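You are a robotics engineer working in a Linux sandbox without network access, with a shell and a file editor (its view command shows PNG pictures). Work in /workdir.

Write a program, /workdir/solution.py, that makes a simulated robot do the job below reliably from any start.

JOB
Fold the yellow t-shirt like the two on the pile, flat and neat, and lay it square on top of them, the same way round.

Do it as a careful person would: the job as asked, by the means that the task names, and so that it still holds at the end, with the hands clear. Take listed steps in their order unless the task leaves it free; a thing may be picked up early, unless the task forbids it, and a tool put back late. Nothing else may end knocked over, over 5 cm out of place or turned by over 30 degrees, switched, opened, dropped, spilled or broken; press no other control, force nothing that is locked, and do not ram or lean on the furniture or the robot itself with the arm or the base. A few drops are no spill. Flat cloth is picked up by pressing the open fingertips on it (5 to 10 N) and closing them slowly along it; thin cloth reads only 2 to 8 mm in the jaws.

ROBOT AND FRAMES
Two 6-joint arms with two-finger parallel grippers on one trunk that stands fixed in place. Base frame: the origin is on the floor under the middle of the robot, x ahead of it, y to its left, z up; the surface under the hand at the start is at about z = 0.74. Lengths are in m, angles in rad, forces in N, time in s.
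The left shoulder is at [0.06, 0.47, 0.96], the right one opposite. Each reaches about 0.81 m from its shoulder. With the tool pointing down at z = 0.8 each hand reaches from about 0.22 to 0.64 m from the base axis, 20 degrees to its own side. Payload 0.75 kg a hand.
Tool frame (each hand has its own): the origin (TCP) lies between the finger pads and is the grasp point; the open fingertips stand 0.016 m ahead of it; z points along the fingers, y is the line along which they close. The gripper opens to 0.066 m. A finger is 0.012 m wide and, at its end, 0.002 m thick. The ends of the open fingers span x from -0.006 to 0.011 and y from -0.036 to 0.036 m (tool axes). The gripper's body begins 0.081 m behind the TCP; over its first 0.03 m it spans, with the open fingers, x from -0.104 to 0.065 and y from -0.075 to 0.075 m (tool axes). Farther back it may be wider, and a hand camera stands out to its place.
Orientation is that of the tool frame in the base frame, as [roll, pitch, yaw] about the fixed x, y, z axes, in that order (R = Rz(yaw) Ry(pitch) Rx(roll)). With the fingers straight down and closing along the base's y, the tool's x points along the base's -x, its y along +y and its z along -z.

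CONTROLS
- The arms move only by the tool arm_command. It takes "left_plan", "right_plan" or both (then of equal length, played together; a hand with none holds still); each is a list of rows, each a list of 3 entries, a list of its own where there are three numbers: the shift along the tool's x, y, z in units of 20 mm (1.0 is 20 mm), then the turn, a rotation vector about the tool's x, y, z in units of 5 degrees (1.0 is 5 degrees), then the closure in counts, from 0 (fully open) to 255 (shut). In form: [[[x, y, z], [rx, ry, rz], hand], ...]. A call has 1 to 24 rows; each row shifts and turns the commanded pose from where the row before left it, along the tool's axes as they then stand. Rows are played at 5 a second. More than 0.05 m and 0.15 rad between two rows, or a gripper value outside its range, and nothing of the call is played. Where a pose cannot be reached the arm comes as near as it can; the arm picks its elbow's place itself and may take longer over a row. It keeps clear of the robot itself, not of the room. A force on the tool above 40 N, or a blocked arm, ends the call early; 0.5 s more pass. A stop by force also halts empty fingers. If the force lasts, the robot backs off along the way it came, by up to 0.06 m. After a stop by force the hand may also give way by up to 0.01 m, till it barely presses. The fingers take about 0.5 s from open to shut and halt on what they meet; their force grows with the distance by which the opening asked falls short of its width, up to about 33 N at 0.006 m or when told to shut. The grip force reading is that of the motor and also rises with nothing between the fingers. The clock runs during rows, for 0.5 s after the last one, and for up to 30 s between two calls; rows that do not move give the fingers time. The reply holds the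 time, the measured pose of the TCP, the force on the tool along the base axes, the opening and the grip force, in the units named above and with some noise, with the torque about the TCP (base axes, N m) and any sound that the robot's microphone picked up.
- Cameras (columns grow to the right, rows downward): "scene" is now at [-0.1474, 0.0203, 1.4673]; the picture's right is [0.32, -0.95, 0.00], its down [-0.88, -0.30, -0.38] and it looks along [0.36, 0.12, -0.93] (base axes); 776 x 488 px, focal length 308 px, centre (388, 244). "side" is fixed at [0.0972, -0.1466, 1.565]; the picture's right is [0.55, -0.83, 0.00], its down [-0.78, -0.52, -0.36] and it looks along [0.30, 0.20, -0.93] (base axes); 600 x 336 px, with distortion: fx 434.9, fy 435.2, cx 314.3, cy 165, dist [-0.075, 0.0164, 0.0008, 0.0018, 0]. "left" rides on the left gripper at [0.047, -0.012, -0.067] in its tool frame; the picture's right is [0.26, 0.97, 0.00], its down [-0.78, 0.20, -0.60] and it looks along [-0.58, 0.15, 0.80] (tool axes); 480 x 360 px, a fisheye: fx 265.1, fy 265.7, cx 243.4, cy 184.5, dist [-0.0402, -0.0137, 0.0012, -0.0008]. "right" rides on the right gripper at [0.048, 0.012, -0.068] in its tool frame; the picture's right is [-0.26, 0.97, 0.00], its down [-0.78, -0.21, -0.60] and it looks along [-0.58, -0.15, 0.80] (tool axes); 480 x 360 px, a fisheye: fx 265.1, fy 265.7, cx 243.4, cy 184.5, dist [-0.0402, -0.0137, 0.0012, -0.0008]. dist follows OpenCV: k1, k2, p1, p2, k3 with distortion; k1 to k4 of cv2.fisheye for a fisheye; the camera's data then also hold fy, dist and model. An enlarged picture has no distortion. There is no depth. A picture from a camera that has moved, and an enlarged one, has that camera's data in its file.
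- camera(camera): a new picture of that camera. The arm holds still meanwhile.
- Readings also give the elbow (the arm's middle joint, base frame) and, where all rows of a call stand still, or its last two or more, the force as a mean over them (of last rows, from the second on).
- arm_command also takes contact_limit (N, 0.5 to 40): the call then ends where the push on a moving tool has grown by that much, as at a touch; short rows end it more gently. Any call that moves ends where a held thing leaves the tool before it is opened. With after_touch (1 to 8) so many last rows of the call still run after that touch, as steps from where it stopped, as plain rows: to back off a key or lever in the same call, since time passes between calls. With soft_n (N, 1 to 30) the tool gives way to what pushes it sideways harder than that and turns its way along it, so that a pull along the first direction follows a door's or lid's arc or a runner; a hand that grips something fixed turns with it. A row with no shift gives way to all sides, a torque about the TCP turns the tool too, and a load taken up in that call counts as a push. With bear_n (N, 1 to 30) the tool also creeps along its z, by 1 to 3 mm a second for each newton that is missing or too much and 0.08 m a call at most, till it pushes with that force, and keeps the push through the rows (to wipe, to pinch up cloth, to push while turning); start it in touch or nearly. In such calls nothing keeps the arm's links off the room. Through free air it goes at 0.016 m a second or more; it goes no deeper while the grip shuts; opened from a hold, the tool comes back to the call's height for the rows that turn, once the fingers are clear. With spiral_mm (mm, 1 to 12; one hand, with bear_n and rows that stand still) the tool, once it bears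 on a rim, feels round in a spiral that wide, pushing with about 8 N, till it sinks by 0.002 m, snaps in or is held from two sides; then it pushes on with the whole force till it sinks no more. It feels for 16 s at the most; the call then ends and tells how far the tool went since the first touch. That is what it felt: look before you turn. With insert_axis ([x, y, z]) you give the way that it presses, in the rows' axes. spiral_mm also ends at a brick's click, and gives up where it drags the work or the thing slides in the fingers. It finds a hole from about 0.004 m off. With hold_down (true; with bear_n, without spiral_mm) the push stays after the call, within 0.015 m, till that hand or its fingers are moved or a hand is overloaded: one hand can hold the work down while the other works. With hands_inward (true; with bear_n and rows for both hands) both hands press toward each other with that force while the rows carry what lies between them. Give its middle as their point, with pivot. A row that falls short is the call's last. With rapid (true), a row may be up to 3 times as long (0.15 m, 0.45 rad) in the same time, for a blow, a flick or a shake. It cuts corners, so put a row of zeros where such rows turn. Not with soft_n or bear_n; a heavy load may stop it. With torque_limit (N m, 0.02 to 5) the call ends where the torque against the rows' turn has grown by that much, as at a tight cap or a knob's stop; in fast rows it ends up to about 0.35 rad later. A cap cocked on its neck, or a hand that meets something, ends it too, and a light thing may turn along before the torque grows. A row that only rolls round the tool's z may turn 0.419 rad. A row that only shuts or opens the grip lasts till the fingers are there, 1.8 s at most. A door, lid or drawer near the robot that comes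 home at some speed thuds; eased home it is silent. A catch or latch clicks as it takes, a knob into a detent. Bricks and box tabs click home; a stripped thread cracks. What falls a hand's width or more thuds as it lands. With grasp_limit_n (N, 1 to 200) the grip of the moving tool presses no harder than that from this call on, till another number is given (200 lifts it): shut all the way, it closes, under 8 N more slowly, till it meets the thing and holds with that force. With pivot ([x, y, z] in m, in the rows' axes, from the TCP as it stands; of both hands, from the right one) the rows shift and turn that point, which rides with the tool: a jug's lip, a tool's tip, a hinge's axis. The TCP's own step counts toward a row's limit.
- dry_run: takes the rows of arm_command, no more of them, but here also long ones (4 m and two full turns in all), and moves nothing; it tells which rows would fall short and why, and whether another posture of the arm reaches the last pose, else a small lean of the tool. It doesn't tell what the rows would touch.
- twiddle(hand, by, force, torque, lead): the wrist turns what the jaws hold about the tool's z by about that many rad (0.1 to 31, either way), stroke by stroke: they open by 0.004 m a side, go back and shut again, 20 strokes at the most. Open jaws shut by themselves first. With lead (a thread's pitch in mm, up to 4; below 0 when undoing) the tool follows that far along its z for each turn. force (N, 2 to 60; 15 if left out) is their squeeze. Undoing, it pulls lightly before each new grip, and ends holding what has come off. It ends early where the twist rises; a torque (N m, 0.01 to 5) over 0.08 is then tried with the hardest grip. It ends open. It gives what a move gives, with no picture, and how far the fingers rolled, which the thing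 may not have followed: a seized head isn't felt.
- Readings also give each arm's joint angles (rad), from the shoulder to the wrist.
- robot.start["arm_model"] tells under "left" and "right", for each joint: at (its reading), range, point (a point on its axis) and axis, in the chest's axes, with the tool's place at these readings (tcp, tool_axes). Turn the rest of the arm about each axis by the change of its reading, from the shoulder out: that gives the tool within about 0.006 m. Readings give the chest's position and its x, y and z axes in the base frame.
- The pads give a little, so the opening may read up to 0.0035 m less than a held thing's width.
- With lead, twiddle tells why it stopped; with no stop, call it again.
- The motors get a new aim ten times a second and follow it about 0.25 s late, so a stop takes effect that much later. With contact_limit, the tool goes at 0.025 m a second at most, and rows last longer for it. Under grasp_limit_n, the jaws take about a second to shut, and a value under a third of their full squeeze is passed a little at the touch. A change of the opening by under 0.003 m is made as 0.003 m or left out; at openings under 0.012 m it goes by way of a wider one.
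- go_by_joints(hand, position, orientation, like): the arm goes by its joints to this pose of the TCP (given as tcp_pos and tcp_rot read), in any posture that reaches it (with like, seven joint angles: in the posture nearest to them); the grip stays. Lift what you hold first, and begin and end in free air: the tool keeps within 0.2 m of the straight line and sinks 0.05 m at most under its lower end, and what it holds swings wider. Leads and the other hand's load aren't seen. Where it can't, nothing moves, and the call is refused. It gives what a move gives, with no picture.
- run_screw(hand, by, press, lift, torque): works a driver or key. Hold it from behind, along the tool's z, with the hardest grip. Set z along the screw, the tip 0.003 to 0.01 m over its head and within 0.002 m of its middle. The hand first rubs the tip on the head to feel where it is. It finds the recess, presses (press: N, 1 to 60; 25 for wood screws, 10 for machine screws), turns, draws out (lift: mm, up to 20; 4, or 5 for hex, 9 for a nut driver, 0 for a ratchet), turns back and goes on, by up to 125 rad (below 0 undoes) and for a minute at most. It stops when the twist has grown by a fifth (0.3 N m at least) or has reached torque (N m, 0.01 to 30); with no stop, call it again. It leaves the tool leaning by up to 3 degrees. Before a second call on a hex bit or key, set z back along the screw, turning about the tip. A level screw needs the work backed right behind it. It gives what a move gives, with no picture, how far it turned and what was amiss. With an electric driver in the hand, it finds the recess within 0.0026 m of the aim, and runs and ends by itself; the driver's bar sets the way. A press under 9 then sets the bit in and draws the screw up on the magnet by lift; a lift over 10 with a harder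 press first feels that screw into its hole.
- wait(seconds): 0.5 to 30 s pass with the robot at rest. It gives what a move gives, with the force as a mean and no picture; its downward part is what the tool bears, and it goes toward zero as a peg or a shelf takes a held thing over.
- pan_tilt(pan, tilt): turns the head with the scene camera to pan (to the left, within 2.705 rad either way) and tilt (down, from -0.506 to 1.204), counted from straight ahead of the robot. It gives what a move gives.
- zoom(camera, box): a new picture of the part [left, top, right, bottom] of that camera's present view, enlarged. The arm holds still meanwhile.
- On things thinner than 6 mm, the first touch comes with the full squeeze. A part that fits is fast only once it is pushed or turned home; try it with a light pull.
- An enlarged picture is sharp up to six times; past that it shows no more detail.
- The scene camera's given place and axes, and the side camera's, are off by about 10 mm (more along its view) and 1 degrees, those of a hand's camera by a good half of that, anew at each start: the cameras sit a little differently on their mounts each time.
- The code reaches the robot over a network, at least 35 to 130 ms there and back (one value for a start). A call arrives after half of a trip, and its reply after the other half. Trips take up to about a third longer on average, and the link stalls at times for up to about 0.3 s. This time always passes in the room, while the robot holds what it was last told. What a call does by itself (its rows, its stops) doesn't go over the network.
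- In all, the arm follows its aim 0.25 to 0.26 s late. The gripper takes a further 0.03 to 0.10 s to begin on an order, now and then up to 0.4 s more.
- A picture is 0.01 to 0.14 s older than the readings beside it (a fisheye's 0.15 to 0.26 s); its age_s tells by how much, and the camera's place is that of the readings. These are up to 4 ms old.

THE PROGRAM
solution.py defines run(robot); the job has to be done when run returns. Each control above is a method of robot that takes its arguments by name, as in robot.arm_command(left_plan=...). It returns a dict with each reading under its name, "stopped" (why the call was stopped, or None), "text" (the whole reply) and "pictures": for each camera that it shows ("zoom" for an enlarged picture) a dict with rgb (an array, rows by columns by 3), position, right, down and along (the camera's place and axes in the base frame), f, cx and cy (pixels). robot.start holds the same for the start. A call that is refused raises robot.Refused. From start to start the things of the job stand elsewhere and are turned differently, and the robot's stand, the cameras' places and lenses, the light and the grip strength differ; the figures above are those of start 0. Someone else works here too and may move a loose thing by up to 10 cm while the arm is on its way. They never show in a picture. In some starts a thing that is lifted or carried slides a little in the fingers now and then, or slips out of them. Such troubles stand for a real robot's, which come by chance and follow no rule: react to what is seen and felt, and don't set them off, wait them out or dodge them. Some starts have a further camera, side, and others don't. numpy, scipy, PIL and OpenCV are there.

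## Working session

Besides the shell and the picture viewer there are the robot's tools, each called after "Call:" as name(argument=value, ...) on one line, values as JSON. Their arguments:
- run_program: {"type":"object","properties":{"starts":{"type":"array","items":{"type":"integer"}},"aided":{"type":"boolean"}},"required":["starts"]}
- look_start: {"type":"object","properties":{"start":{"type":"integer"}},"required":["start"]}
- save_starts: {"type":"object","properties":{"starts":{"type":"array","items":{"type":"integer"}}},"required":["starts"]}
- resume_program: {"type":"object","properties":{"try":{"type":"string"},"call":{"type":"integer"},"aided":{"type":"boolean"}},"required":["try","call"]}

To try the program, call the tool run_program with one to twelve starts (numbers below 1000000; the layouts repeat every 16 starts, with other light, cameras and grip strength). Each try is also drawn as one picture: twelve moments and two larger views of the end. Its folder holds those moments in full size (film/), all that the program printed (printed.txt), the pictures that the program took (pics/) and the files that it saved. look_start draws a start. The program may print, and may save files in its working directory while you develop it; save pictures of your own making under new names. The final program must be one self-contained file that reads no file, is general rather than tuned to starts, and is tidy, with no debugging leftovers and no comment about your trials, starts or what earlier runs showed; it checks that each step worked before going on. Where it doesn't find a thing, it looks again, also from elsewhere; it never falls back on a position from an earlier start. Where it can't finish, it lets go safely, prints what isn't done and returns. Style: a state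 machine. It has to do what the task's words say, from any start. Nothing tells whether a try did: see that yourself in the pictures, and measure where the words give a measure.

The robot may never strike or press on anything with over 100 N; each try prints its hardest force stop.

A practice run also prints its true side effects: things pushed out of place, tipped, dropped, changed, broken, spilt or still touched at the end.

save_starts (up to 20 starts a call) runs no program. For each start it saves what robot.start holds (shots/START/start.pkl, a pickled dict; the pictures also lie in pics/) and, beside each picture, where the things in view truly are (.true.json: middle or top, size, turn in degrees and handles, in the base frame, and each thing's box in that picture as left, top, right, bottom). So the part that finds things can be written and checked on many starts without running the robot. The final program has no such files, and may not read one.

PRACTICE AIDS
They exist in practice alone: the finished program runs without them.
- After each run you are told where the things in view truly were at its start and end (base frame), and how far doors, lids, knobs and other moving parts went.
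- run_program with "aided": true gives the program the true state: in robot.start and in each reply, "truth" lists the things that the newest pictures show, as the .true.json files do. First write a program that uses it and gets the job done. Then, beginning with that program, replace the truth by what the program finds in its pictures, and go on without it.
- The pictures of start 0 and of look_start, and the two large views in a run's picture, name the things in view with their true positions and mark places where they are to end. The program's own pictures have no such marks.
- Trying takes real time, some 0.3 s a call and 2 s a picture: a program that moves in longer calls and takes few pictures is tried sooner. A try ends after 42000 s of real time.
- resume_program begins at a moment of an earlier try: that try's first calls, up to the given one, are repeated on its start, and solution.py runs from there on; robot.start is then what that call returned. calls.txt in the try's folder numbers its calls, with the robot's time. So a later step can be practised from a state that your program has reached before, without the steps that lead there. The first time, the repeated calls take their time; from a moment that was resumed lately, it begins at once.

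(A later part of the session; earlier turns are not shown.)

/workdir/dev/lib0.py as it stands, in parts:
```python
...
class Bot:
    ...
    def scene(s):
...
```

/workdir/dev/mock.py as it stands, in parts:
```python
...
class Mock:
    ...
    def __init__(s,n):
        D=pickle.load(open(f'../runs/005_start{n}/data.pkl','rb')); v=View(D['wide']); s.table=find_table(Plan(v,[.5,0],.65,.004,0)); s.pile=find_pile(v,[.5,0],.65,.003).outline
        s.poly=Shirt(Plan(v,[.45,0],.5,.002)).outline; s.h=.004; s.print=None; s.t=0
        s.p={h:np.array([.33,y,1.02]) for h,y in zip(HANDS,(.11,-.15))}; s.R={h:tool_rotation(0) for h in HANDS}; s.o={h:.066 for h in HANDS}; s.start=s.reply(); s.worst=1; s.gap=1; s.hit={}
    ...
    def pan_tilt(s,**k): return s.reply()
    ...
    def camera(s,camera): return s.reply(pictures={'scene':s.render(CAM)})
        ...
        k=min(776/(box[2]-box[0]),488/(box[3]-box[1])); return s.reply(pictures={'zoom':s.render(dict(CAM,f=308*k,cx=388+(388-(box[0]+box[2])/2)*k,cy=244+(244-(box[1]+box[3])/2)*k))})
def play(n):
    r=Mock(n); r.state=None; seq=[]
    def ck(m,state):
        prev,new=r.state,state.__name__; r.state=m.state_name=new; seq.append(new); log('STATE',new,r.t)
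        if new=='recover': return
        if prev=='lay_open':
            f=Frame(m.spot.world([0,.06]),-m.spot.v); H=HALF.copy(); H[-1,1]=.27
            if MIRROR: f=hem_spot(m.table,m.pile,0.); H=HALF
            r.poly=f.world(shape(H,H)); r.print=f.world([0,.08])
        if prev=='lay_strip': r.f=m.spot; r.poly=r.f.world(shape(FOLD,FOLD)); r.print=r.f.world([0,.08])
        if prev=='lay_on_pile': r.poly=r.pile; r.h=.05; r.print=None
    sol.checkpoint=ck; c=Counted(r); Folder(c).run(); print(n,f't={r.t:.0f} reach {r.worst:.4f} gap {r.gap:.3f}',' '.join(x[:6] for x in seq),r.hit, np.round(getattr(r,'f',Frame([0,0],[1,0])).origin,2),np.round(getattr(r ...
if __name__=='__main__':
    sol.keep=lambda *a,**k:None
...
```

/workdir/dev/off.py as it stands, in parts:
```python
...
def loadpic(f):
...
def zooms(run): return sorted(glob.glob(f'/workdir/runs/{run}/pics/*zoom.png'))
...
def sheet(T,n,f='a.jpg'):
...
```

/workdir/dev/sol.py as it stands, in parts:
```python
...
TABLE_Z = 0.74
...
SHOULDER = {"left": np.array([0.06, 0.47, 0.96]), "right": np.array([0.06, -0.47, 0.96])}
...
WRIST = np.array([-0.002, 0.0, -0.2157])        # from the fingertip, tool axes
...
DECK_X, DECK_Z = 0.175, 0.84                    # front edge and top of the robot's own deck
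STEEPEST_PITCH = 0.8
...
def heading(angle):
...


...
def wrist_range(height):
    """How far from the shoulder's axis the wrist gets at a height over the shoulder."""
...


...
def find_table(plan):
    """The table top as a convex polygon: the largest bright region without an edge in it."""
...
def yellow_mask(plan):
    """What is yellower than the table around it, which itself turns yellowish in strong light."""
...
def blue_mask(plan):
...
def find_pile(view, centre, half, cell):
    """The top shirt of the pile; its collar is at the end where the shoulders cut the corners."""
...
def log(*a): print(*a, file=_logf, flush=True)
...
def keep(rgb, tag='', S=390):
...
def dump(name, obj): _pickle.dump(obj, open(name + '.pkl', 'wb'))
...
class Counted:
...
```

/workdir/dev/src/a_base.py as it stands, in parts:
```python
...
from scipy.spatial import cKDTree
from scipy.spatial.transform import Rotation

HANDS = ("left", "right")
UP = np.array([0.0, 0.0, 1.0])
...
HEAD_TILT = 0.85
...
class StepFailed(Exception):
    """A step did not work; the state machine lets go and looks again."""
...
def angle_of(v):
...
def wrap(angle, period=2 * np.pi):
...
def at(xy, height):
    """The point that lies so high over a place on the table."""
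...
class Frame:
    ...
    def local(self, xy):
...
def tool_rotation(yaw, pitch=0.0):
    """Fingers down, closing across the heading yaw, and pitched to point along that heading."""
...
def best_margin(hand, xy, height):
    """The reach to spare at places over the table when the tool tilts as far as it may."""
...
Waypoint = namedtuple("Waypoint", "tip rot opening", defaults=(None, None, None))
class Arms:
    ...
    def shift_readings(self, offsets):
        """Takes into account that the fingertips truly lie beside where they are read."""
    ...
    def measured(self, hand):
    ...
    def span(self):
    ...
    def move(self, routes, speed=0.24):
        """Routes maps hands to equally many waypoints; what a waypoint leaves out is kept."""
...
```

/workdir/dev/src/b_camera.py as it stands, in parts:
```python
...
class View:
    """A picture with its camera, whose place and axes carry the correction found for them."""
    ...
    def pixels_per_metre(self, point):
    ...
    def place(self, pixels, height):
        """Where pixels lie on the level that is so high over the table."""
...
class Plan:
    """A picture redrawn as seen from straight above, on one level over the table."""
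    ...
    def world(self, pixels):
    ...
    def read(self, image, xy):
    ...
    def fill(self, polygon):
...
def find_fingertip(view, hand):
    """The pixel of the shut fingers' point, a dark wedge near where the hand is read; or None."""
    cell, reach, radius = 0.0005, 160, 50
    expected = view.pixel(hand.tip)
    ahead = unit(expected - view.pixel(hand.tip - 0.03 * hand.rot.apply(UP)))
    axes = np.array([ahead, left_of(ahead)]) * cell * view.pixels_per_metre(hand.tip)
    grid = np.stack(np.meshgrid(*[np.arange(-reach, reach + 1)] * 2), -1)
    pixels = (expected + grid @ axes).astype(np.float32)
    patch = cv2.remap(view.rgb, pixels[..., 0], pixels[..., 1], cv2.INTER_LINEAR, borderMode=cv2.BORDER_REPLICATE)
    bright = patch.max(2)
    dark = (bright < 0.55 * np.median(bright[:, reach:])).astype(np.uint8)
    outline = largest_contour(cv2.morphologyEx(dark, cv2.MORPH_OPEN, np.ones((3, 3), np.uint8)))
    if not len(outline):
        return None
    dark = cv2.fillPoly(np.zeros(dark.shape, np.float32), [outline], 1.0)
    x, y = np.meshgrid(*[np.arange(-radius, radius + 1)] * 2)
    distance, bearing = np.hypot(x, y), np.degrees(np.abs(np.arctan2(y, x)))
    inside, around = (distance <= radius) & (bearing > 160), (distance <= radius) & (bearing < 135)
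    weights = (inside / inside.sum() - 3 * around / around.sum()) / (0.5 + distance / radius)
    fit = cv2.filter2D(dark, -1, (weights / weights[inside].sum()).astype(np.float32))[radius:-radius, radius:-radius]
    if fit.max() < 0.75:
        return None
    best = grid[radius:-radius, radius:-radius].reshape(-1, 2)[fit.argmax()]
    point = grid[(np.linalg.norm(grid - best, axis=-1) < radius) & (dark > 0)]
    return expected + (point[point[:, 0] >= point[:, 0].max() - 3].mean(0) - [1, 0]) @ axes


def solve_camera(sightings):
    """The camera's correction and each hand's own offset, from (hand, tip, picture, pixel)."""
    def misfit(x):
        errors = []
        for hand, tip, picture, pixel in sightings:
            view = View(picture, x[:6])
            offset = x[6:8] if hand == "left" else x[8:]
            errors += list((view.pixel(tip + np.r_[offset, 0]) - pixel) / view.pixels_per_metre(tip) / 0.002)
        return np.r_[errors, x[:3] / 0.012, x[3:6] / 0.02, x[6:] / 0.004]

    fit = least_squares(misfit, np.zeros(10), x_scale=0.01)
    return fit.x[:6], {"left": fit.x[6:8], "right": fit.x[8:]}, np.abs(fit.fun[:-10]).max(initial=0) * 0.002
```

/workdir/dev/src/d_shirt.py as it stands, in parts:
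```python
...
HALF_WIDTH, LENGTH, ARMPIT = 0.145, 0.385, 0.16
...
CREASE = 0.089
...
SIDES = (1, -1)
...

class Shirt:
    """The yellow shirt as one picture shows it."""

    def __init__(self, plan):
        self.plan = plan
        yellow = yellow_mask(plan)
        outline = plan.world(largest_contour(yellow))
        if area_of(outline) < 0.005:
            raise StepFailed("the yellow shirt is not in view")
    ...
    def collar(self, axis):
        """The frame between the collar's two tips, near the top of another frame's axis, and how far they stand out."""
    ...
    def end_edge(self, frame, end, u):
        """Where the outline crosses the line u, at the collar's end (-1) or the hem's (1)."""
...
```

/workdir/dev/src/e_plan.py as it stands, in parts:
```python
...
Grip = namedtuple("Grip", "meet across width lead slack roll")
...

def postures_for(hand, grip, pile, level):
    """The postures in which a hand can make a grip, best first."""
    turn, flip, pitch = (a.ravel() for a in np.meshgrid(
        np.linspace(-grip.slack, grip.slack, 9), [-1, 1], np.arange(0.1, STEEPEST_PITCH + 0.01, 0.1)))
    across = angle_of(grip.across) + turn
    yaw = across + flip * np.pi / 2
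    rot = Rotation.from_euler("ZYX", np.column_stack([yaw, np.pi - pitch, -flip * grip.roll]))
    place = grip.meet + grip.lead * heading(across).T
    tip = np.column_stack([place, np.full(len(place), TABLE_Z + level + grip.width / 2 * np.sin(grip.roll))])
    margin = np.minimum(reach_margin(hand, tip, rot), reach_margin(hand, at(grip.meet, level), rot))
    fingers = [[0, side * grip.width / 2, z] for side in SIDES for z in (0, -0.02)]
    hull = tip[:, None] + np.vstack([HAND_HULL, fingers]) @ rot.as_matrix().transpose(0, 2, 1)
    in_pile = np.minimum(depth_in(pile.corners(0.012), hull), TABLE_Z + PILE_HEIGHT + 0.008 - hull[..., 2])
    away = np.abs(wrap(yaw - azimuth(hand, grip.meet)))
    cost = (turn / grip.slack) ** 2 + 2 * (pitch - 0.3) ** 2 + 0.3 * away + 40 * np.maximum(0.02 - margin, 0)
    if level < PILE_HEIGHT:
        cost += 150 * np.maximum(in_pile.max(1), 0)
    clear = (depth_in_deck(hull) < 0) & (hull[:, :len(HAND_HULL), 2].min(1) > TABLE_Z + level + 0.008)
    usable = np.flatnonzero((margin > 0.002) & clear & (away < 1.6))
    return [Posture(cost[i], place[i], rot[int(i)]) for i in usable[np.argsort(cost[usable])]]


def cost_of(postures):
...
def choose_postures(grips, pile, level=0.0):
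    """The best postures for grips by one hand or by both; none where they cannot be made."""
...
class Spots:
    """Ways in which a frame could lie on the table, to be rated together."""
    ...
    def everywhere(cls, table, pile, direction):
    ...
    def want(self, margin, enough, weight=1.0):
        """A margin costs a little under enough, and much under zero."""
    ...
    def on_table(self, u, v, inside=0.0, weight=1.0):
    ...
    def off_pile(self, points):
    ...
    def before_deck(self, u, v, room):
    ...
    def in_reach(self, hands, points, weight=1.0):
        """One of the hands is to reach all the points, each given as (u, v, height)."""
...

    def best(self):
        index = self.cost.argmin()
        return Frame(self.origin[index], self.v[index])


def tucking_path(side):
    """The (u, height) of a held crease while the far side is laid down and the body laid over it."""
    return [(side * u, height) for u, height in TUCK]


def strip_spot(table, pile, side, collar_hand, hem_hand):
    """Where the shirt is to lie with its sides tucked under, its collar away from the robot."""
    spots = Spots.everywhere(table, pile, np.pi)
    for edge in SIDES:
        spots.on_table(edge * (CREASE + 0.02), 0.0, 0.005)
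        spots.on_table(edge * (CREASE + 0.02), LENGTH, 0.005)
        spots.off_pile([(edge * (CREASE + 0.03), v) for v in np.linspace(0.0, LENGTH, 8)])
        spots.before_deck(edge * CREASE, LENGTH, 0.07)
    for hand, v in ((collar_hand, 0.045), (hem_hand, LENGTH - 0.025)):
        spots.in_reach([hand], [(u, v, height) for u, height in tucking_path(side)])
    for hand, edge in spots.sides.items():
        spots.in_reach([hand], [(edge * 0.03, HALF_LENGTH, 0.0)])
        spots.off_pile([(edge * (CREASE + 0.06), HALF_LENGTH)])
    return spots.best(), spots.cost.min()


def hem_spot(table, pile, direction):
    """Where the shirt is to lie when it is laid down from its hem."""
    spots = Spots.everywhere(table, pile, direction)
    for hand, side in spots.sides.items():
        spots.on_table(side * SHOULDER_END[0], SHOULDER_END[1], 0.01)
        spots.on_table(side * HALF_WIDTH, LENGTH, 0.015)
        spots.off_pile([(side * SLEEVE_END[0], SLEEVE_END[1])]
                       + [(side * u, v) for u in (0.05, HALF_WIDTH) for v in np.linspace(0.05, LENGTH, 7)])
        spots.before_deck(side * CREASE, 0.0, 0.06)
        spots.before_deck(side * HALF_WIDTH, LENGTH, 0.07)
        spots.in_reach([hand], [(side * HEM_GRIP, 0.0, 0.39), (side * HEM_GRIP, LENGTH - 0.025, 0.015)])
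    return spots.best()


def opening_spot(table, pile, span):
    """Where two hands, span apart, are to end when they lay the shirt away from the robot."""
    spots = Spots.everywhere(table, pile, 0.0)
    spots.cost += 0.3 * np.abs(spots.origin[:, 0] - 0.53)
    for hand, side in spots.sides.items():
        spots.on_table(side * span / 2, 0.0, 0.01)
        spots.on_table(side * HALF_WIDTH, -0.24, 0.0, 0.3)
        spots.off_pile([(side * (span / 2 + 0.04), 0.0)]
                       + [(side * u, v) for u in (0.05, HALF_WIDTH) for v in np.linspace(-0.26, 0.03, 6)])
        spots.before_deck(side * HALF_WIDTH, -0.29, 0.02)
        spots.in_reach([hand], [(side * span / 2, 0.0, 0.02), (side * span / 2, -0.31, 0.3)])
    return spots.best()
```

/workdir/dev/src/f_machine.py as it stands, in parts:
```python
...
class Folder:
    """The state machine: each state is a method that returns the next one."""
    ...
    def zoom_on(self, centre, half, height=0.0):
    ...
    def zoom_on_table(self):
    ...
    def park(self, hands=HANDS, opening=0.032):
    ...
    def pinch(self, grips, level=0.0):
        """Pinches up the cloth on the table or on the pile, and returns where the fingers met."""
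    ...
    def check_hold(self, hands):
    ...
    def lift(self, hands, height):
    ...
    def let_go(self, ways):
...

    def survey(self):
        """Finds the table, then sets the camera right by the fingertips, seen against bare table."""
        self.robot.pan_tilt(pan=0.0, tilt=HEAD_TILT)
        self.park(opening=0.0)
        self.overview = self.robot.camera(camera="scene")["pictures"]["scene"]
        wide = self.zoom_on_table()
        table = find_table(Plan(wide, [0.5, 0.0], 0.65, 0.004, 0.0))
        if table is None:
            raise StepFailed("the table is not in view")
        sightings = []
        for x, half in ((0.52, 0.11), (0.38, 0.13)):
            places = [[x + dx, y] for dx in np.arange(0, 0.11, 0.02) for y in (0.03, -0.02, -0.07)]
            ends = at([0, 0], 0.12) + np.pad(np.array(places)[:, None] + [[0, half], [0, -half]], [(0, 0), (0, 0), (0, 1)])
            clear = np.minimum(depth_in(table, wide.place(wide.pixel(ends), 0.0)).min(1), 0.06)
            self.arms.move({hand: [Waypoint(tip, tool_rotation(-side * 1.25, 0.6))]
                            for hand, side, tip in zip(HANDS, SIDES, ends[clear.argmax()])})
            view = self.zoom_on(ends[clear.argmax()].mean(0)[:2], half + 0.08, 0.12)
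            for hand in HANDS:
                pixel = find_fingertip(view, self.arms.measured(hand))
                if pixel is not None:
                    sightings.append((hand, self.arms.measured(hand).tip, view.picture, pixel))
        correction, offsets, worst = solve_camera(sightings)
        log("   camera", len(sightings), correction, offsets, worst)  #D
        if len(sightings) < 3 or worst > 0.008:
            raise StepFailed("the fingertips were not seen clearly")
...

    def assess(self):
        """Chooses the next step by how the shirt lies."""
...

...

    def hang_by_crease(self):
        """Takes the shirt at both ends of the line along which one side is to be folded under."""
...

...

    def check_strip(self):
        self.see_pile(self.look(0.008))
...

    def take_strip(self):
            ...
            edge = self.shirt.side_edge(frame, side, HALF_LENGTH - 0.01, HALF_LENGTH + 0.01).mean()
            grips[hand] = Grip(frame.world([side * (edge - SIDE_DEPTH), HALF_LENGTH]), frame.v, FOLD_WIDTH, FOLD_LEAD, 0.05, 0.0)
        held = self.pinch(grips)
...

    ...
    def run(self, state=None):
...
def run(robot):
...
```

View /workdir/tmp/a.jpg

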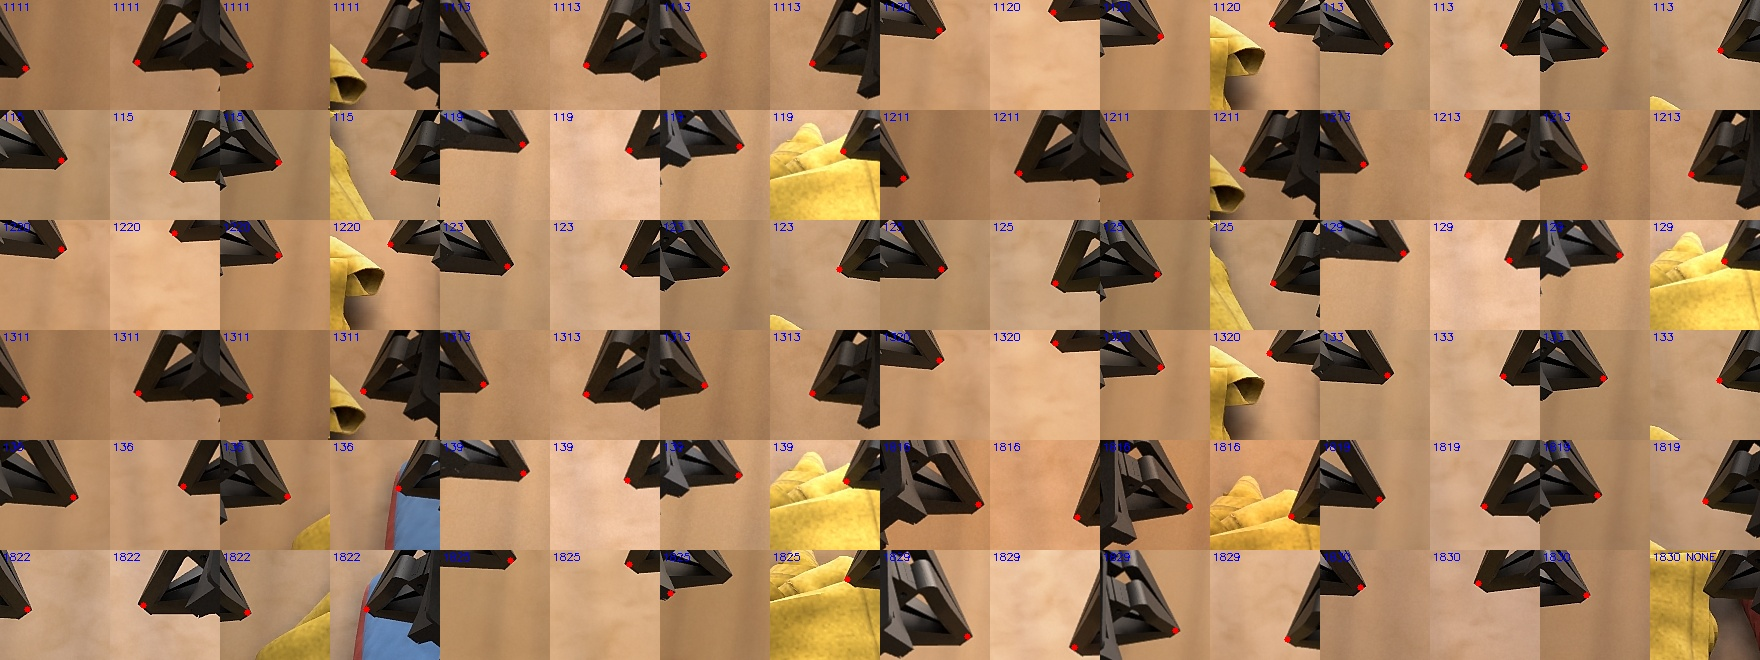

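```bash
cd /workdir; python3 - <<'E'
f='dev/src/b_camera.py'; s=open(f).read()
s=s.replace("""    best = grid[radius:-radius, radius:-radius].reshape(-1, 2)[fit.argmax()]
""","""    best = max(grid[radius:-radius, radius:-radius][fit >= 0.75], key=lambda place: place[0])
""")
s=s[:s.index("def solve_camera")]+'''def solve_camera(sightings):
    """The camera's correction and each hand's own offset, from four or more sightings that agree; or None.

    A sighting is (hand, tip, picture, pixel).
    """
    def misfit(x, used):
        errors = []
        for hand, tip, picture, pixel in used:
            view = View(picture, x[:6])
            offset = x[6:8] if hand == "left" else x[8:]
            errors += list((view.pixel(tip + np.r_[offset, 0]) - pixel) / view.pixels_per_metre(tip) / 0.002)
        return np.r_[errors, x[:3] / 0.012, x[3:6] / 0.02, x[6:] / 0.004]

    for count in range(len(sightings), 3, -1):
        fit = min((least_squares(misfit, np.zeros(10), x_scale=0.01, args=(used,))
                   for used in itertools.combinations(sightings, count)), key=lambda fit: fit.cost)
        log("   camera", count, fit.x, f"cost {fit.cost:.1f} worst {np.abs(fit.fun[:-10]).max() * 2:.1f} mm")  #D
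        if np.abs(fit.fun[:-10]).max() < 2.5 and fit.cost < 20:
            return fit.x[:6], {"left": fit.x[6:8], "right": fit.x[8:]}
    return None
'''
open(f,'w').write(s)

f='dev/src/f_machine.py'; s=open(f).read()
a=s.index('    def survey(self):'); b=s.index('    def assess(self):')
s=s[:a]+'''    def sight_fingertips(self, wide, clearance, x, half):
        """Shows both shut hands to the camera against bare table, near x and half to each side."""
        middles = np.array([[x + dx, y] for dx in np.arange(0, 0.11, 0.02) for y in (0.03, 0.07, -0.02, -0.07, -0.12)])
        tips = np.array([[at(middle + [0, side * half], 0.12) for side in SIDES] for middle in middles])
        bare = np.minimum(clearance(wide.place(wide.pixel(tips), 0.0)).min(1), 0.06)
        reach = np.min([best_margin(hand, tips[:, i, :2], 0.0) for i, hand in enumerate(HANDS)], 0)
        tips = tips[(bare + np.minimum(reach - 0.02, 0) * 10).argmax()]
        self.arms.move({hand: [Waypoint(tip, tool_rotation(-side * 1.25, 0.6), 0.0)] for hand, side, tip in zip(HANDS, SIDES, tips)})
        view = self.zoom_on(tips.mean(0)[:2], half + 0.1, 0.12)
        pixels = {hand: find_fingertip(view, self.arms.measured(hand)) for hand in HANDS}
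        return [(hand, self.arms.measured(hand).tip, view.picture, pixel) for hand, pixel in pixels.items() if pixel is not None]

    def survey(self):
        """Finds the table, then sets the camera right by where it sees the fingertips."""
        self.robot.pan_tilt(pan=0.0, tilt=HEAD_TILT)
        self.park(opening=0.0)
        self.overview = self.robot.camera(camera="scene")["pictures"]["scene"]
        wide = self.zoom_on_table()
        plan = Plan(wide, [0.5, 0.0], 0.65, 0.004, 0.0)
        table = find_table(plan)
        if table is None:
            raise StepFailed("the table is not in view")
        room = plan.cell * ndimage.distance_transform_edt(plan.fill(table) & (yellow_mask(plan) + blue_mask(plan) == 0))
        sightings = []
        for x, half in ((0.52, 0.11), (0.36, 0.13), (0.45, 0.09), (0.3, 0.1)):
            sightings += self.sight_fingertips(wide, lambda xy: plan.read(room, xy), x, half)
            solution = solve_camera(sightings)
            if solution:
                self.correction, offsets = solution
                self.arms.shift_readings(offsets)
                self.table = View(wide.picture, self.correction).place(wide.pixel([at(corner, 0.0) for corner in table]), 0.0)
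                return self.assess
        raise StepFailed("the fingertips were not seen clearly")

'''+s[b:]
a=s.index('    def hang_by_crease(self):'); b=s.index('    def check_strip(self):')
s=s[:a]+'''    def crease_grips(self, side, collar_hand, hem_hand):
        shoulder = self.collar.world([side * CREASE, self.shirt.end_edge(self.collar, -1, side * CREASE) + SHOULDER_DEPTH])
        hem = self.frame.world([side * CREASE, self.shirt.end_edge(self.frame, 1, side * CREASE) - HEM_DEPTH])
        return {collar_hand: ridge_grip(shoulder, -side * self.frame.u, RIDGE_WIDTH, 0.5),
                hem_hand: ridge_grip(hem, -side * self.frame.u, RIDGE_WIDTH, 0.5)}

    def hang_by_crease(self):
        """Takes the shirt at both ends of the line along which one side is to be folded under."""
        options = []
        for side, hands in itertools.product(SIDES, (HANDS, HANDS[::-1])):
            grips = self.crease_grips(side, *hands)
            postures = choose_postures(grips, self.pile)
            if postures and (grips["left"].meet - grips["right"].meet)[1] > -0.1:
                spot, cost = strip_spot(self.table, self.pile, side, *hands)
                log("   option", side, hands[0], f"{cost_of(postures.values()):.2f} {cost:.2f}", spot.origin, spot.v)  #D
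                options.append((cost_of(postures.values()) + 10 * cost, side, grips, spot))
        if not options:
            raise StepFailed("the shirt lies out of reach")
        _, self.side, grips, self.spot = min(options, key=lambda option: option[0])
        self.pinch(grips)
        turn = Rotation.from_rotvec(UP * wrap(angle_of(self.spot.v) - angle_of(self.frame.v)))
        self.rots = {hand: turn * self.arms.aim[hand].rot for hand in grips}
        self.span, self.early = CREASE_SPAN, np.zeros(2)
        return self.stretch_crease

    def along_crease(self, path, speed=0.24):
        """The hands at the crease's ends go through (u, height); u is given for both or for each, toward their side."""
        routes = {}
        for i, (hand, end) in enumerate(zip(self.rots, (-1, 1))):
            v = CREASE_MIDDLE + end * self.span / 2
            routes[hand] = [Waypoint(at(self.spot.world([self.side * np.broadcast_to(u, 2)[i], v]), height), self.rots[hand])
                            for u, height in path]
        self.arms.move(routes, speed)
        self.check_hold(HANDS)

    def stretch_crease(self):
        """Lets the shirt hang from the crease and draws that taut."""
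        self.lift(HANDS, 0.08)
        self.along_crease([(0.04, 0.2), TUCK[0]])
        while self.arms.span() > self.span - TAUT and self.span < LENGTH:
            self.span += 0.014
            self.along_crease(TUCK[:1])
        log("   span", self.arms.span(), "asked", self.span)  #D
        keep(self.zoom_on(self.spot.world([0, .2]), .2, .2).rgb, "crease")  #D
        return self.tuck_sides

    def held_widths(self):
        """How far the fold on the strip's other side lies from each of the hands that hold the crease."""
        centre = self.spot.world([0.0, LENGTH / 2])
        plan = Plan(self.zoom_on(centre, 0.22), centre, 0.26, 0.002, 0.006)
        tips = self.spot.local([self.arms.measured(hand).tip for hand in self.rots])
        fold = far_fold(plan, self.spot, -self.side, tips[:, 1])
        keep(plan.rgb, "held"); log("   held", tips[:, 0], fold, self.side * (tips[:, 0] - fold))  #D
        return self.side * (tips[:, 0] - fold)

    def tuck_sides(self):
        """Lays the far side down and the body over it, and draws the crease out till the strip has its width."""
        self.along_crease([(u + self.early, height) for u, height in TUCK[:3]] + TUCK[3:], 0.18)
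        reached, height = np.full(2, TUCK[-1][0]), TUCK[-1][1]
        for _ in range(4):
            missing = HELD_WIDTH - self.held_widths()
            if missing.max() < 0.005 or reached.max() >= LONGEST_PULL:
                break
            reached = np.minimum(reached + 1.6 * np.maximum(missing, 0), LONGEST_PULL)
            self.along_crease([(reached, height)], 0.1)
        self.along_crease([(reached, 0.02)])
        self.let_go({hand: end * self.spot.v for hand, end in zip(self.rots, (-1, 1))})
        return self.check_strip

'''+s[b:]
s=s.replace("Grip(frame.world([side * (edge - SIDE_DEPTH), HALF_LENGTH]), frame.v, FOLD_WIDTH, FOLD_LEAD, 0.05, 0.0)","ridge_grip(frame.world([side * (edge - SIDE_DEPTH), HALF_LENGTH]), frame.v, FOLD_WIDTH, 0.05)")
open(f,'w').write(s)

f='dev/src/e_plan.py'; s=open(f).read()
s=s.replace('''def postures_for(''','''def ridge_grip(middle, across, width, slack):
    """Both fingers come down on the cloth and gather it into a ridge."""
    return Grip(middle, across, width, 0.006, slack, 0.0)


def postures_for(''')
a=s.index('def tucking_path'); b=s.index('def hem_spot')
s=s[:a]+'''def strip_spot(table, pile, side, collar_hand, hem_hand):
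    """Where the shirt is to lie with its sides tucked under, its collar away from the robot."""
    spots = Spots.everywhere(table, pile, np.pi)
    for edge in SIDES:
        spots.on_table(edge * (CREASE + 0.02), 0.0, 0.005)
        spots.on_table(edge * (CREASE + 0.02), LENGTH, 0.005)
        spots.off_pile([(edge * (CREASE + 0.04), v) for v in np.linspace(0.0, LENGTH, 8)])
        spots.before_deck(edge * CREASE, LENGTH, 0.05)
    for hand, end in ((collar_hand, -1), (hem_hand, 1)):
        v = CREASE_MIDDLE + end * (CREASE_SPAN / 2 + 0.015)
        spots.in_reach([hand], [(side * u, v, height) for u, height in TUCK + [(LONGEST_PULL, 0.02)]])
    for hand, edge in spots.sides.items():
        spots.in_reach([hand], [(edge * 0.03, HALF_LENGTH, 0.0)])
        spots.off_pile([(edge * (CREASE + 0.06), HALF_LENGTH)])
    return spots.best(), spots.cost.min()


'''+s[b:]
s=s.replace("""        spots.in_reach([hand], [(side * span / 2, 0.0, 0.02), (side * span / 2, -0.31, 0.3)])
    return spots.best()""","""        spots.in_reach([hand], [(side * span / 2, 0.0, 0.02), (side * span / 2, -0.31, 0.3)])
    creases = [np.minimum(best_margin(far, spots.world(spots.sides[near] * CREASE, 0.055), 0.0),
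                          best_margin(near, spots.world(spots.sides[near] * CREASE, -0.18), 0.0) - 0.07)
               for far, near in (HANDS, HANDS[::-1])]
    spots.want(np.max(creases, 0) - 0.015, 0.04)
    return spots.best()""")
open(f,'w').write(s)

f='dev/src/d_shirt.py'; s=open(f).read()
s=s.replace('''class Shirt:''','''def far_fold(plan, frame, side, stations):
    """The u of a strip's edge on one side at stations along it, from those parts of it that no arm hides."""
    u, v = np.meshgrid(np.arange(0.0, 0.2, 0.001), np.arange(0.06, LENGTH - 0.01, 0.01))
    places = frame.world(np.dstack([side * u, v]))
    yellow = plan.read(yellow_mask(plan).astype(float), places) > 0.5
    green = plan.read(plan.rgb[..., 1].astype(float), places)
    edge = (yellow * u).max(1)
    beyond = (u > edge[:, None] + 0.004) & (u < edge[:, None] + 0.02)
    seen = (edge > 0) & (np.where(beyond, green, 255).min(1) > 0.45 * np.median(green[:, -20:]))
    if seen.sum() < 8:
        raise StepFailed("the strip's fold is not in view")
    slope, offset = siegelslopes(edge[seen], v[seen, 0])
    return side * (offset + slope * stations)


class Shirt:''')
open(f,'w').write(s)
f='dev/src/a_base.py'; s=open(f).read()
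s=s.replace("from scipy.spatial.transform import Rotation\n","from scipy.spatial.transform import Rotation\nfrom scipy.stats import siegelslopes\n")
open(f,'w').write(s)
f='dev/mock.py'; s=open(f).read()
s=s.replace("if prev=='lay_strip': r.f","if prev=='stretch_crease': r.f")
open(f,'w').write(s)
E
cat > dev/x_par.py <<'E'
STUDY=False; HALF_LENGTH=.197; SHOULDER_DEPTH=.028; HEM_DEPTH=.018; TAUT=.014; SIDE_DEPTH=.024; FOLD_WIDTH=.05; RIDGE_WIDTH=.042
CREASE_SPAN=.325; CREASE_MIDDLE=.208; HELD_WIDTH=.156; LONGEST_PULL=.115
LAY_OPEN=[(-0.3,0.31),(-0.23,0.25),(0.05,0.125),(0.03,0.085),(-0.035,0.02)]
TUCK=[(0.043,0.34),(0.038,0.30),(-0.105,0.18),(-0.07,0.135),(0.015,0.045),(0.03,0.03)]
STACK=[(-0.115,0.225),(-0.115,0.175),(-0.088,0.148),(0.042,0.05),(0.072,0.028)]
E
python3 dev/build.py lib dev/x_par.py; : > tmp/log.txt; python3 dev/mock.py 0 5 11 3 13 1 2 7 8 14 15 10 | cut -c1-250; grep -E "===|FAILED|option|spot" tmp/log.txt | uniq | head -70
```

```text
0 t=67 reach 0.0000 gap 0.003 survey assess open_h spread lay_op assess hang_b stretc tuck_s recove assess hang_b recove assess hang_b recove assess hang_b {} [0.63 0.14] [-1.  0.]
5 t=68 reach 0.0002 gap 0.003 survey assess open_h spread lay_op assess hang_b stretc tuck_s recove assess hang_b recove assess hang_b recove assess hang_b {} [0.63 0.14] [-1.  0.]
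11 t=68 reach 0.0002 gap 0.001 survey assess open_h spread lay_op assess hang_b stretc tuck_s recove assess hang_b recove assess hang_b recove assess hang_b {} [0.63 0.14] [-1.  0.]
3 t=67 reach 0.0002 gap 0.002 survey assess open_h spread lay_op assess hang_b stretc tuck_s recove assess hang_b recove assess hang_b recove assess hang_b {} [0.63 0.14] [-1.  0.]
13 t=68 reach 0.0001 gap 0.002 survey assess open_h spread lay_op assess hang_b stretc tuck_s recove assess hang_b recove assess hang_b recove assess hang_b {} [0.63 0.14] [-1.  0.]
1 t=84 reach 0.0000 gap 0.017 survey assess open_h spread lay_op assess hang_b stretc tuck_s check_ take_s lay_on recove assess hang_b recove assess hang_b recove assess hang_b {} [ 0.67 -0.07] [-1.  0.]
2 t=106 reach 0.0000 gap 0.017 survey assess open_h spread lay_op assess hang_b stretc tuck_s recove assess hang_b recove assess hang_b recove assess hang_b {} [0.69 0.14] [-1.  0.]
7 t=270 reach 0.0001 gap 0.003 survey assess open_h spread lay_op assess hang_b stretc tuck_s check_ take_s recove assess hang_b assess hang_b assess hang_b assess hang_b assess hang_b assess hang_b assess hang_b assess hang_b assess hang_b {} [ 0.6 
8 t=82 reach 0.0000 gap 0.014 survey assess open_h spread lay_op assess hang_b stretc tuck_s check_ take_s lay_on check_ {} [0.63 0.14] [-1.  0.]
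14 t=82 reach 0.0001 gap -0.004 survey assess open_h spread lay_op assess hang_b stretc tuck_s check_ take_s lay_on check_ {('pile', 'open_heap', 'right'): np.float64(0.013)} [0.64 0.13] [-1.  0.]
15 t=68 reach 0.0001 gap 0.007 survey assess open_h spread lay_op assess hang_b stretc tuck_s recove assess hang_b recove assess hang_b recove assess hang_b {('pile', 'open_heap', 'right'): np.float64(0.004)} [0.63 0.14] [-1.  0.]
10 t=77 reach 0.0000 gap 0.028 survey assess open_h spread lay_op assess hang_b stretc tuck_s check_ take_s recove assess hang_b recove assess hang_b recove assess hang_b {} [ 0.69 -0.24] [-0.71  0.71]
=== 0
   spot [0.52 0.12] [1. 0.]
   option 1 left 0.87 0.00 [0.63 0.14] [-1.  0.]
   option 1 right 2.23 0.02 [ 0.63 -0.1 ] [-0.866  0.5  ]
   FAILED the right hand would touch the robot's deck
   FAILED the shirt lies out of reach
=== 5
   spot [0.52 0.12] [1. 0.]
   option 1 left 0.83 0.00 [0.63 0.14] [-1.  0.]
   option 1 right 2.20 0.01 [ 0.63 -0.02] [-1.  0.]
   FAILED the right hand would touch the robot's deck
   FAILED the shirt lies out of reach
=== 11
   spot [0.53 0.14] [1. 0.]
   option 1 left 0.74 0.00 [0.63 0.14] [-1.  0.]
   FAILED the right hand would touch the robot's deck
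   FAILED the shirt lies out of reach
=== 3
   spot [0.52 0.12] [1. 0.]
   option 1 left 0.85 0.00 [0.63 0.14] [-1.  0.]
   option 1 right 2.21 0.01 [ 0.64 -0.04] [-1.  0.]
   FAILED the right hand would touch the robot's deck
   FAILED the shirt lies out of reach
=== 13
   spot [0.53 0.14] [1. 0.]
   option 1 left 0.74 0.00 [0.63 0.14] [-1.  0.]
   FAILED the right hand would touch the robot's deck
   FAILED the shirt lies out of reach
=== 1
   spot [0.52 0.09] [1. 0.]
   option 1 left 1.39 0.04 [0.61 0.21] [-0.643 -0.766]
   option 1 right 1.57 0.01 [ 0.67 -0.07] [-1.  0.]
   FAILED the left hand cannot reach [ 0.572 -0.17   1.006]
   FAILED the shirt lies out of reach
=== 2
   spot [0.55 0.16] [1. 0.]
   option 1 left 0.77 0.28 [0.69 0.14] [-1.  0.]
   FAILED the left hand cannot reach [0.68  0.041 0.77 ]
   spot [0.73 0.09] [-0.966  0.259] 0.258
   FAILED the right hand cannot reach [ 0.716 -0.038  1.15 ]
   spot [0.73 0.09] [-0.966  0.259] 0.258
   FAILED the right hand cannot reach [ 0.716 -0.038  1.15 ]
   spot [0.73 0.09] [-0.966  0.259] 0.258
   FAILED the right hand cannot reach [ 0.716 -0.038  1.15 ]
=== 7
   spot [ 0.53 -0.14] [0.996 0.087]
   option -1 right 0.69 0.03 [ 0.6  -0.22] [-0.643  0.766]
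   FAILED the shirt lies out of reach
   spot [ 0.68 -0.06] [-1.  0.] 0.25800000000000006
=== 8
   spot [0.53 0.17] [0.996 0.087]
   option 1 left 0.57 0.00 [0.63 0.14] [-1.  0.]
=== 14
   spot [0.52 0.12] [ 0.996 -0.087]
   option 1 left 0.71 0.01 [0.64 0.13] [-1.  0.]
   option 1 right 2.21 0.05 [ 0.57 -0.04] [-0.643  0.766]
=== 15
   spot [0.53 0.14] [0.996 0.087]
   option 1 left 0.90 0.00 [0.63 0.14] [-1.  0.]
   FAILED the right hand would touch the robot's deck
   FAILED the shirt lies out of reach
=== 10
   spot [ 0.56 -0.12] [ 0.906 -0.423]
   option 1 right 0.67 0.38 [ 0.69 -0.24] [-0.707  0.707]
   FAILED the shirt lies out of reach
```

```bash
cd /workdir; cat > dev/layouts.py <<'E'
from off import *
L={}
for n in range(16):
    t=json.load(open(glob.glob(f'/workdir/shots/{n}/pics/*scene*.true.json')[0]))['things']
    b=[x for x in t if 'blue' in x['name']][0]; y=[x for x in t if 'yellow' in x['name']][0]
    if os.path.exists(f'../runs/005_start{n}/data.pkl'): v=View(pickle.load(open(f'../runs/005_start{n}/data.pkl','rb'))['wide'])
    elif n in (4,6,9): v=View(loadpic(zooms({4:'013_start20',6:'018_start22',9:'018_start25'}[n])[0]))
    else: v=View(loadpic(glob.glob(f'/workdir/shots/{n}/pics/*scene.png')[0]))
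    table=find_table(Plan(v,[.5,0],.65,.004,0)); p=find_pile(v,[.5,0],.65,.003); heap=Shirt(Plan(v,[.45,0],.5,.002)).outline
    d=np.array(b['centre'][:2])-p.frame.origin
    L[n]=(table+d,p.outline+d,heap+d)
pickle.dump(L,open('layouts.pkl','wb'))
T=[]
for n,(t,p,h) in L.items():
    im=np.full((260,300,3),255,np.uint8); px=lambda xy:np.round(np.stack([150-xy[:,1]*230,250-xy[:,0]*230],1)).astype(np.int32)
    cv2.fillPoly(im,[px(t)],(150,190,220)); cv2.fillPoly(im,[px(p)],(200,120,60)); cv2.fillPoly(im,[px(h)],(0,210,240))
    cv2.fillPoly(im,[px(np.array([[0,-.6],[0,.6],[DECK_X,.6],[DECK_X,-.6]]))],(90,90,90))
    for hand in HANDS:
        for r in (.6,.73,.815): cv2.circle(im,tuple(int(x) for x in px(SHOULDER[hand][None])[0]),int(r*230),(0,0,0),1)
    cv2.putText(im,str(n),(3,15),0,.6,(0,0,255),2); T.append(im)
sheet(T,6)
E
python3 dev/layouts.py
```

```text
(no output)
```

View /workdir/tmp/a.jpg

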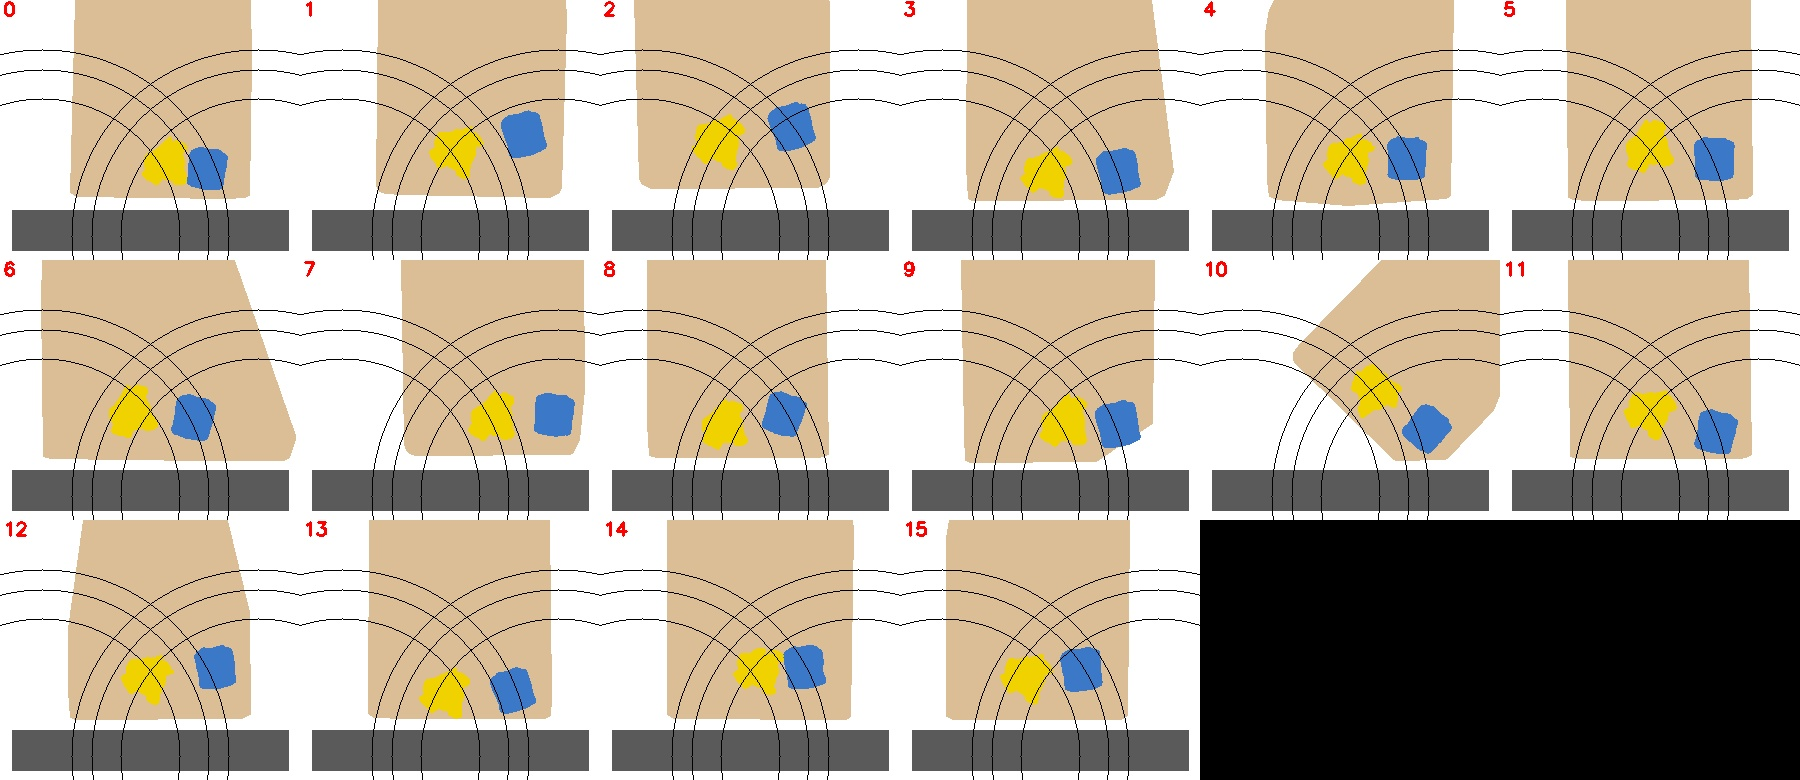

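```bash
cd /workdir; python3 - <<'E'
f='dev/src/e_plan.py'; s=open(f).read()
s=s.replace('''    def best(self):
''','''    def pinch_margin(self, hand, u, v, turns, slack):
        """The reach to spare for a pinch in which the fingers point within slack of one of these turns from v."""
        way = self.world(u, v) - SHOULDER[hand][:2]
        margins = []
        for turn, pitch in itertools.product(turns, (0.5, STEEPEST_PITCH)):
            yaw = angle_of(self.v.T) + turn
            yaw += np.clip(wrap(angle_of(way.T) - yaw), -slack, slack)
            wrist = way + WRIST[2] * np.sin(pitch) * heading(yaw).T
            height = TABLE_Z - WRIST[2] * np.cos(pitch) - SHOULDER[hand][2]
            margins.append(wrist_range(height) - np.linalg.norm(wrist, axis=1))
        return np.max(margins, 0) - 0.005

    def best(self):
''')
s=s.replace("""        spots.in_reach([hand], [(edge * 0.03, HALF_LENGTH, 0.0)])
""","""        spots.want(spots.pinch_margin(hand, edge * 0.06, HALF_LENGTH, [-edge * np.pi / 2], FOLD_SLACK), 0.03)
""")
s=s.replace("spots.before_deck(edge * CREASE, LENGTH, 0.05)","spots.before_deck(edge * CREASE, LENGTH, 0.065)")
a=s.index("    creases = ["); b=s.index("    return spots.best()",a)
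s=s[:a]+'''    creases = [np.min([spots.pinch_margin(hand, spots.sides[near] * CREASE, v, [0.0], CREASE_SLACK)
                       for hand, v in ((far, 0.055), (near, -0.17))], 0) for far, near in (HANDS, HANDS[::-1])]
    spots.want(np.max(creases, 0) - 0.01, 0.03)
'''+s[b:]
s=s.replace("spots.on_table(edge * (CREASE + 0.02), LENGTH, 0.005)","spots.on_table(edge * CREASE, LENGTH, -0.01)")
open(f,'w').write(s)
f='dev/src/f_machine.py'; s=open(f).read()
s=s.replace("RIDGE_WIDTH, 0.5)","RIDGE_WIDTH, CREASE_SLACK)").replace("FOLD_WIDTH, 0.05)","FOLD_WIDTH, FOLD_SLACK)")
s=s.replace("self.span < LENGTH:","self.span < LENGTH - 0.02:")
open(f,'w').write(s)
f='dev/mock.py'; s=open(f).read()
a=s.index("        D=pickle.load"); b=s.index("s.h=.004")
s=s[:a]+"        s.table,s.pile,s.poly=pickle.load(open('layouts.pkl','rb'))[n]; "+s[b:]
s=s.replace("def play(n):","def play(n):\n    sol.TAUT=-1")
s=s.replace("        if new=='recover': return","        if new=='recover': raise StopIteration\n        if new=='tuck_sides': m.span=.35")
s=s.replace("Folder(c).run(); print","\n    try: Folder(c).run()\n    except StopIteration: pass\n    print")
s=s.replace("c=Counted(r); \n","c=Counted(r)\n")
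s=s.replace("' '.join(x[:6] for x in seq)","' '.join(x[:6] for x in seq[5:])")
open(f,'w').write(s)
E
echo "CREASE_SLACK=.5; FOLD_SLACK=.3" >> dev/x_par.py
python3 dev/build.py lib dev/x_par.py; : > tmp/log.txt; python3 dev/mock.py $(seq 0 15) | cut -c1-250; grep -E "===|FAILED|option|spot" tmp/log.txt | uniq | tr '\n' ' ' | sed 's/===/\n/g; s/   */ /g'
```

```text
0 t=76 reach 0.0001 gap 0.009 assess hang_b stretc tuck_s check_ take_s lay_on check_ {} [0.65 0.16] [-1.  0.]
1 t=63 reach 0.0001 gap 0.005 assess hang_b stretc tuck_s check_ take_s lay_on recove {} [0.65 0.16] [-1.  0.]
2 t=79 reach 0.0000 gap 0.013 assess hang_b stretc tuck_s check_ take_s lay_on check_ {} [0.67 0.14] [-1.  0.]
3 t=76 reach 0.0001 gap 0.001 assess hang_b stretc tuck_s check_ take_s lay_on check_ {} [0.65 0.16] [-1.  0.]
4 t=76 reach 0.0000 gap 0.001 assess hang_b stretc tuck_s check_ take_s lay_on check_ {('pile', 'open_heap', 'right'): np.float64(0.004)} [0.65 0.16] [-1.  0.]
5 t=64 reach 0.0002 gap 0.000 assess hang_b stretc tuck_s check_ take_s lay_on recove {} [0.65 0.16] [-1.  0.]
6 t=76 reach 0.0000 gap 0.003 assess hang_b stretc tuck_s check_ take_s lay_on check_ {} [0.65 0.16] [-1.  0.]
7 t=65 reach 0.0001 gap 0.014 assess hang_b stretc tuck_s check_ take_s lay_on recove {} [ 0.65 -0.16] [-1.  0.]
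8 t=76 reach 0.0001 gap 0.014 assess hang_b stretc tuck_s check_ take_s lay_on check_ {} [0.65 0.16] [-1.  0.]
9 t=76 reach 0.0000 gap 0.001 assess hang_b stretc tuck_s check_ take_s lay_on check_ {('pile', 'open_heap', 'right'): np.float64(0.004)} [0.65 0.16] [-1.  0.]
10 t=12 reach 0.0482 gap 0.081  {} [0. 0.] [1. 0.]
11 t=63 reach 0.0000 gap -0.006 assess hang_b stretc tuck_s check_ take_s lay_on recove {} [0.65 0.16] [-1.  0.]
12 t=63 reach 0.0000 gap 0.012 assess hang_b stretc tuck_s check_ take_s lay_on recove {} [0.65 0.16] [-1.  0.]
13 t=75 reach 0.0000 gap 0.000 assess hang_b stretc tuck_s check_ take_s lay_on check_ {} [0.65 0.16] [-1.  0.]
14 t=76 reach 0.0002 gap -0.004 assess hang_b stretc tuck_s check_ take_s lay_on check_ {('pile', 'open_heap', 'right'): np.float64(0.012)} [0.65 0.16] [-1.  0.]
15 t=75 reach 0.0001 gap 0.013 assess hang_b stretc tuck_s check_ take_s lay_on check_ {('pile', 'open_heap', 'right'): np.float64(0.004)} [0.65 0.16] [-1.  0.]

 0 spot [0.53 0.11] [ 0.985 -0.174] option 1 left 0.81 0.01 [0.65 0.16] [-1. 0.] option 1 right 2.20 0.03 [ 0.62 -0.09] [-0.819 0.574] 
 1 spot [0.53 0.1 ] [ 0.966 -0.259] option 1 left 0.97 0.01 [0.65 0.16] [-1. 0.] option 1 right 1.97 0.00 [ 0.65 -0.05] [-1. 0.] FAILED the left hand cannot reach [ 0.582 -0.183 1.005] 
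 2 spot [0.53 0.19] [1. 0.] option 1 left 0.96 0.03 [0.67 0.14] [-1. 0.] 
 3 spot [0.53 0.13] [1. 0.] option 1 left 0.81 0.01 [0.65 0.16] [-1. 0.] 
 4 spot [0.53 0.13] [1. 0.] option 1 left 0.80 0.01 [0.65 0.16] [-1. 0.] 
 5 spot [0.53 0.13] [1. 0.] option 1 left 0.80 0.01 [0.65 0.16] [-1. 0.] FAILED the left hand cannot reach [ 0.512 -0.211 1.005] 
 6 spot [0.53 0.15] [1. 0.] option 1 left 0.64 0.01 [0.65 0.16] [-1. 0.] 
 7 spot [ 0.53 -0.16] [0.996 0.087] option -1 right 0.90 0.01 [ 0.65 -0.16] [-1. 0.] FAILED the left hand cannot reach [ 0.485 -0.224 1.008] 
 8 spot [0.53 0.18] [1. 0.] option 1 left 0.79 0.01 [0.65 0.16] [-1. 0.] 
 9 spot [0.53 0.13] [1. 0.] option 1 left 0.80 0.01 [0.65 0.16] [-1. 0.] 
 10 FAILED the shirt lies out of reach 
 11 spot [0.53 0.12] [ 0.996 -0.087] option 1 left 0.81 0.01 [0.65 0.16] [-1. 0.] option 1 right 2.45 0.01 [ 0.66 -0.11] [-0.94 0.342] FAILED the left hand cannot reach [ 0.465 -0.243 1.005] 
 12 spot [0.53 0.13] [1. 0.] option 1 left 0.92 0.01 [0.65 0.16] [-1. 0.] FAILED the left hand cannot reach [ 0.512 -0.247 1.006] 
 13 spot [0.53 0.13] [1. 0.] option 1 left 0.80 0.01 [0.65 0.16] [-1. 0.] 
 14 spot [0.53 0.13] [ 0.996 -0.087] option 1 left 0.68 0.01 [0.65 0.16] [-1. 0.] 
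 15 spot [0.53 0.19] [0.996 0.087] option 1 left 0.63 0.01 [0.65 0.16] [-1. 0.] 
```

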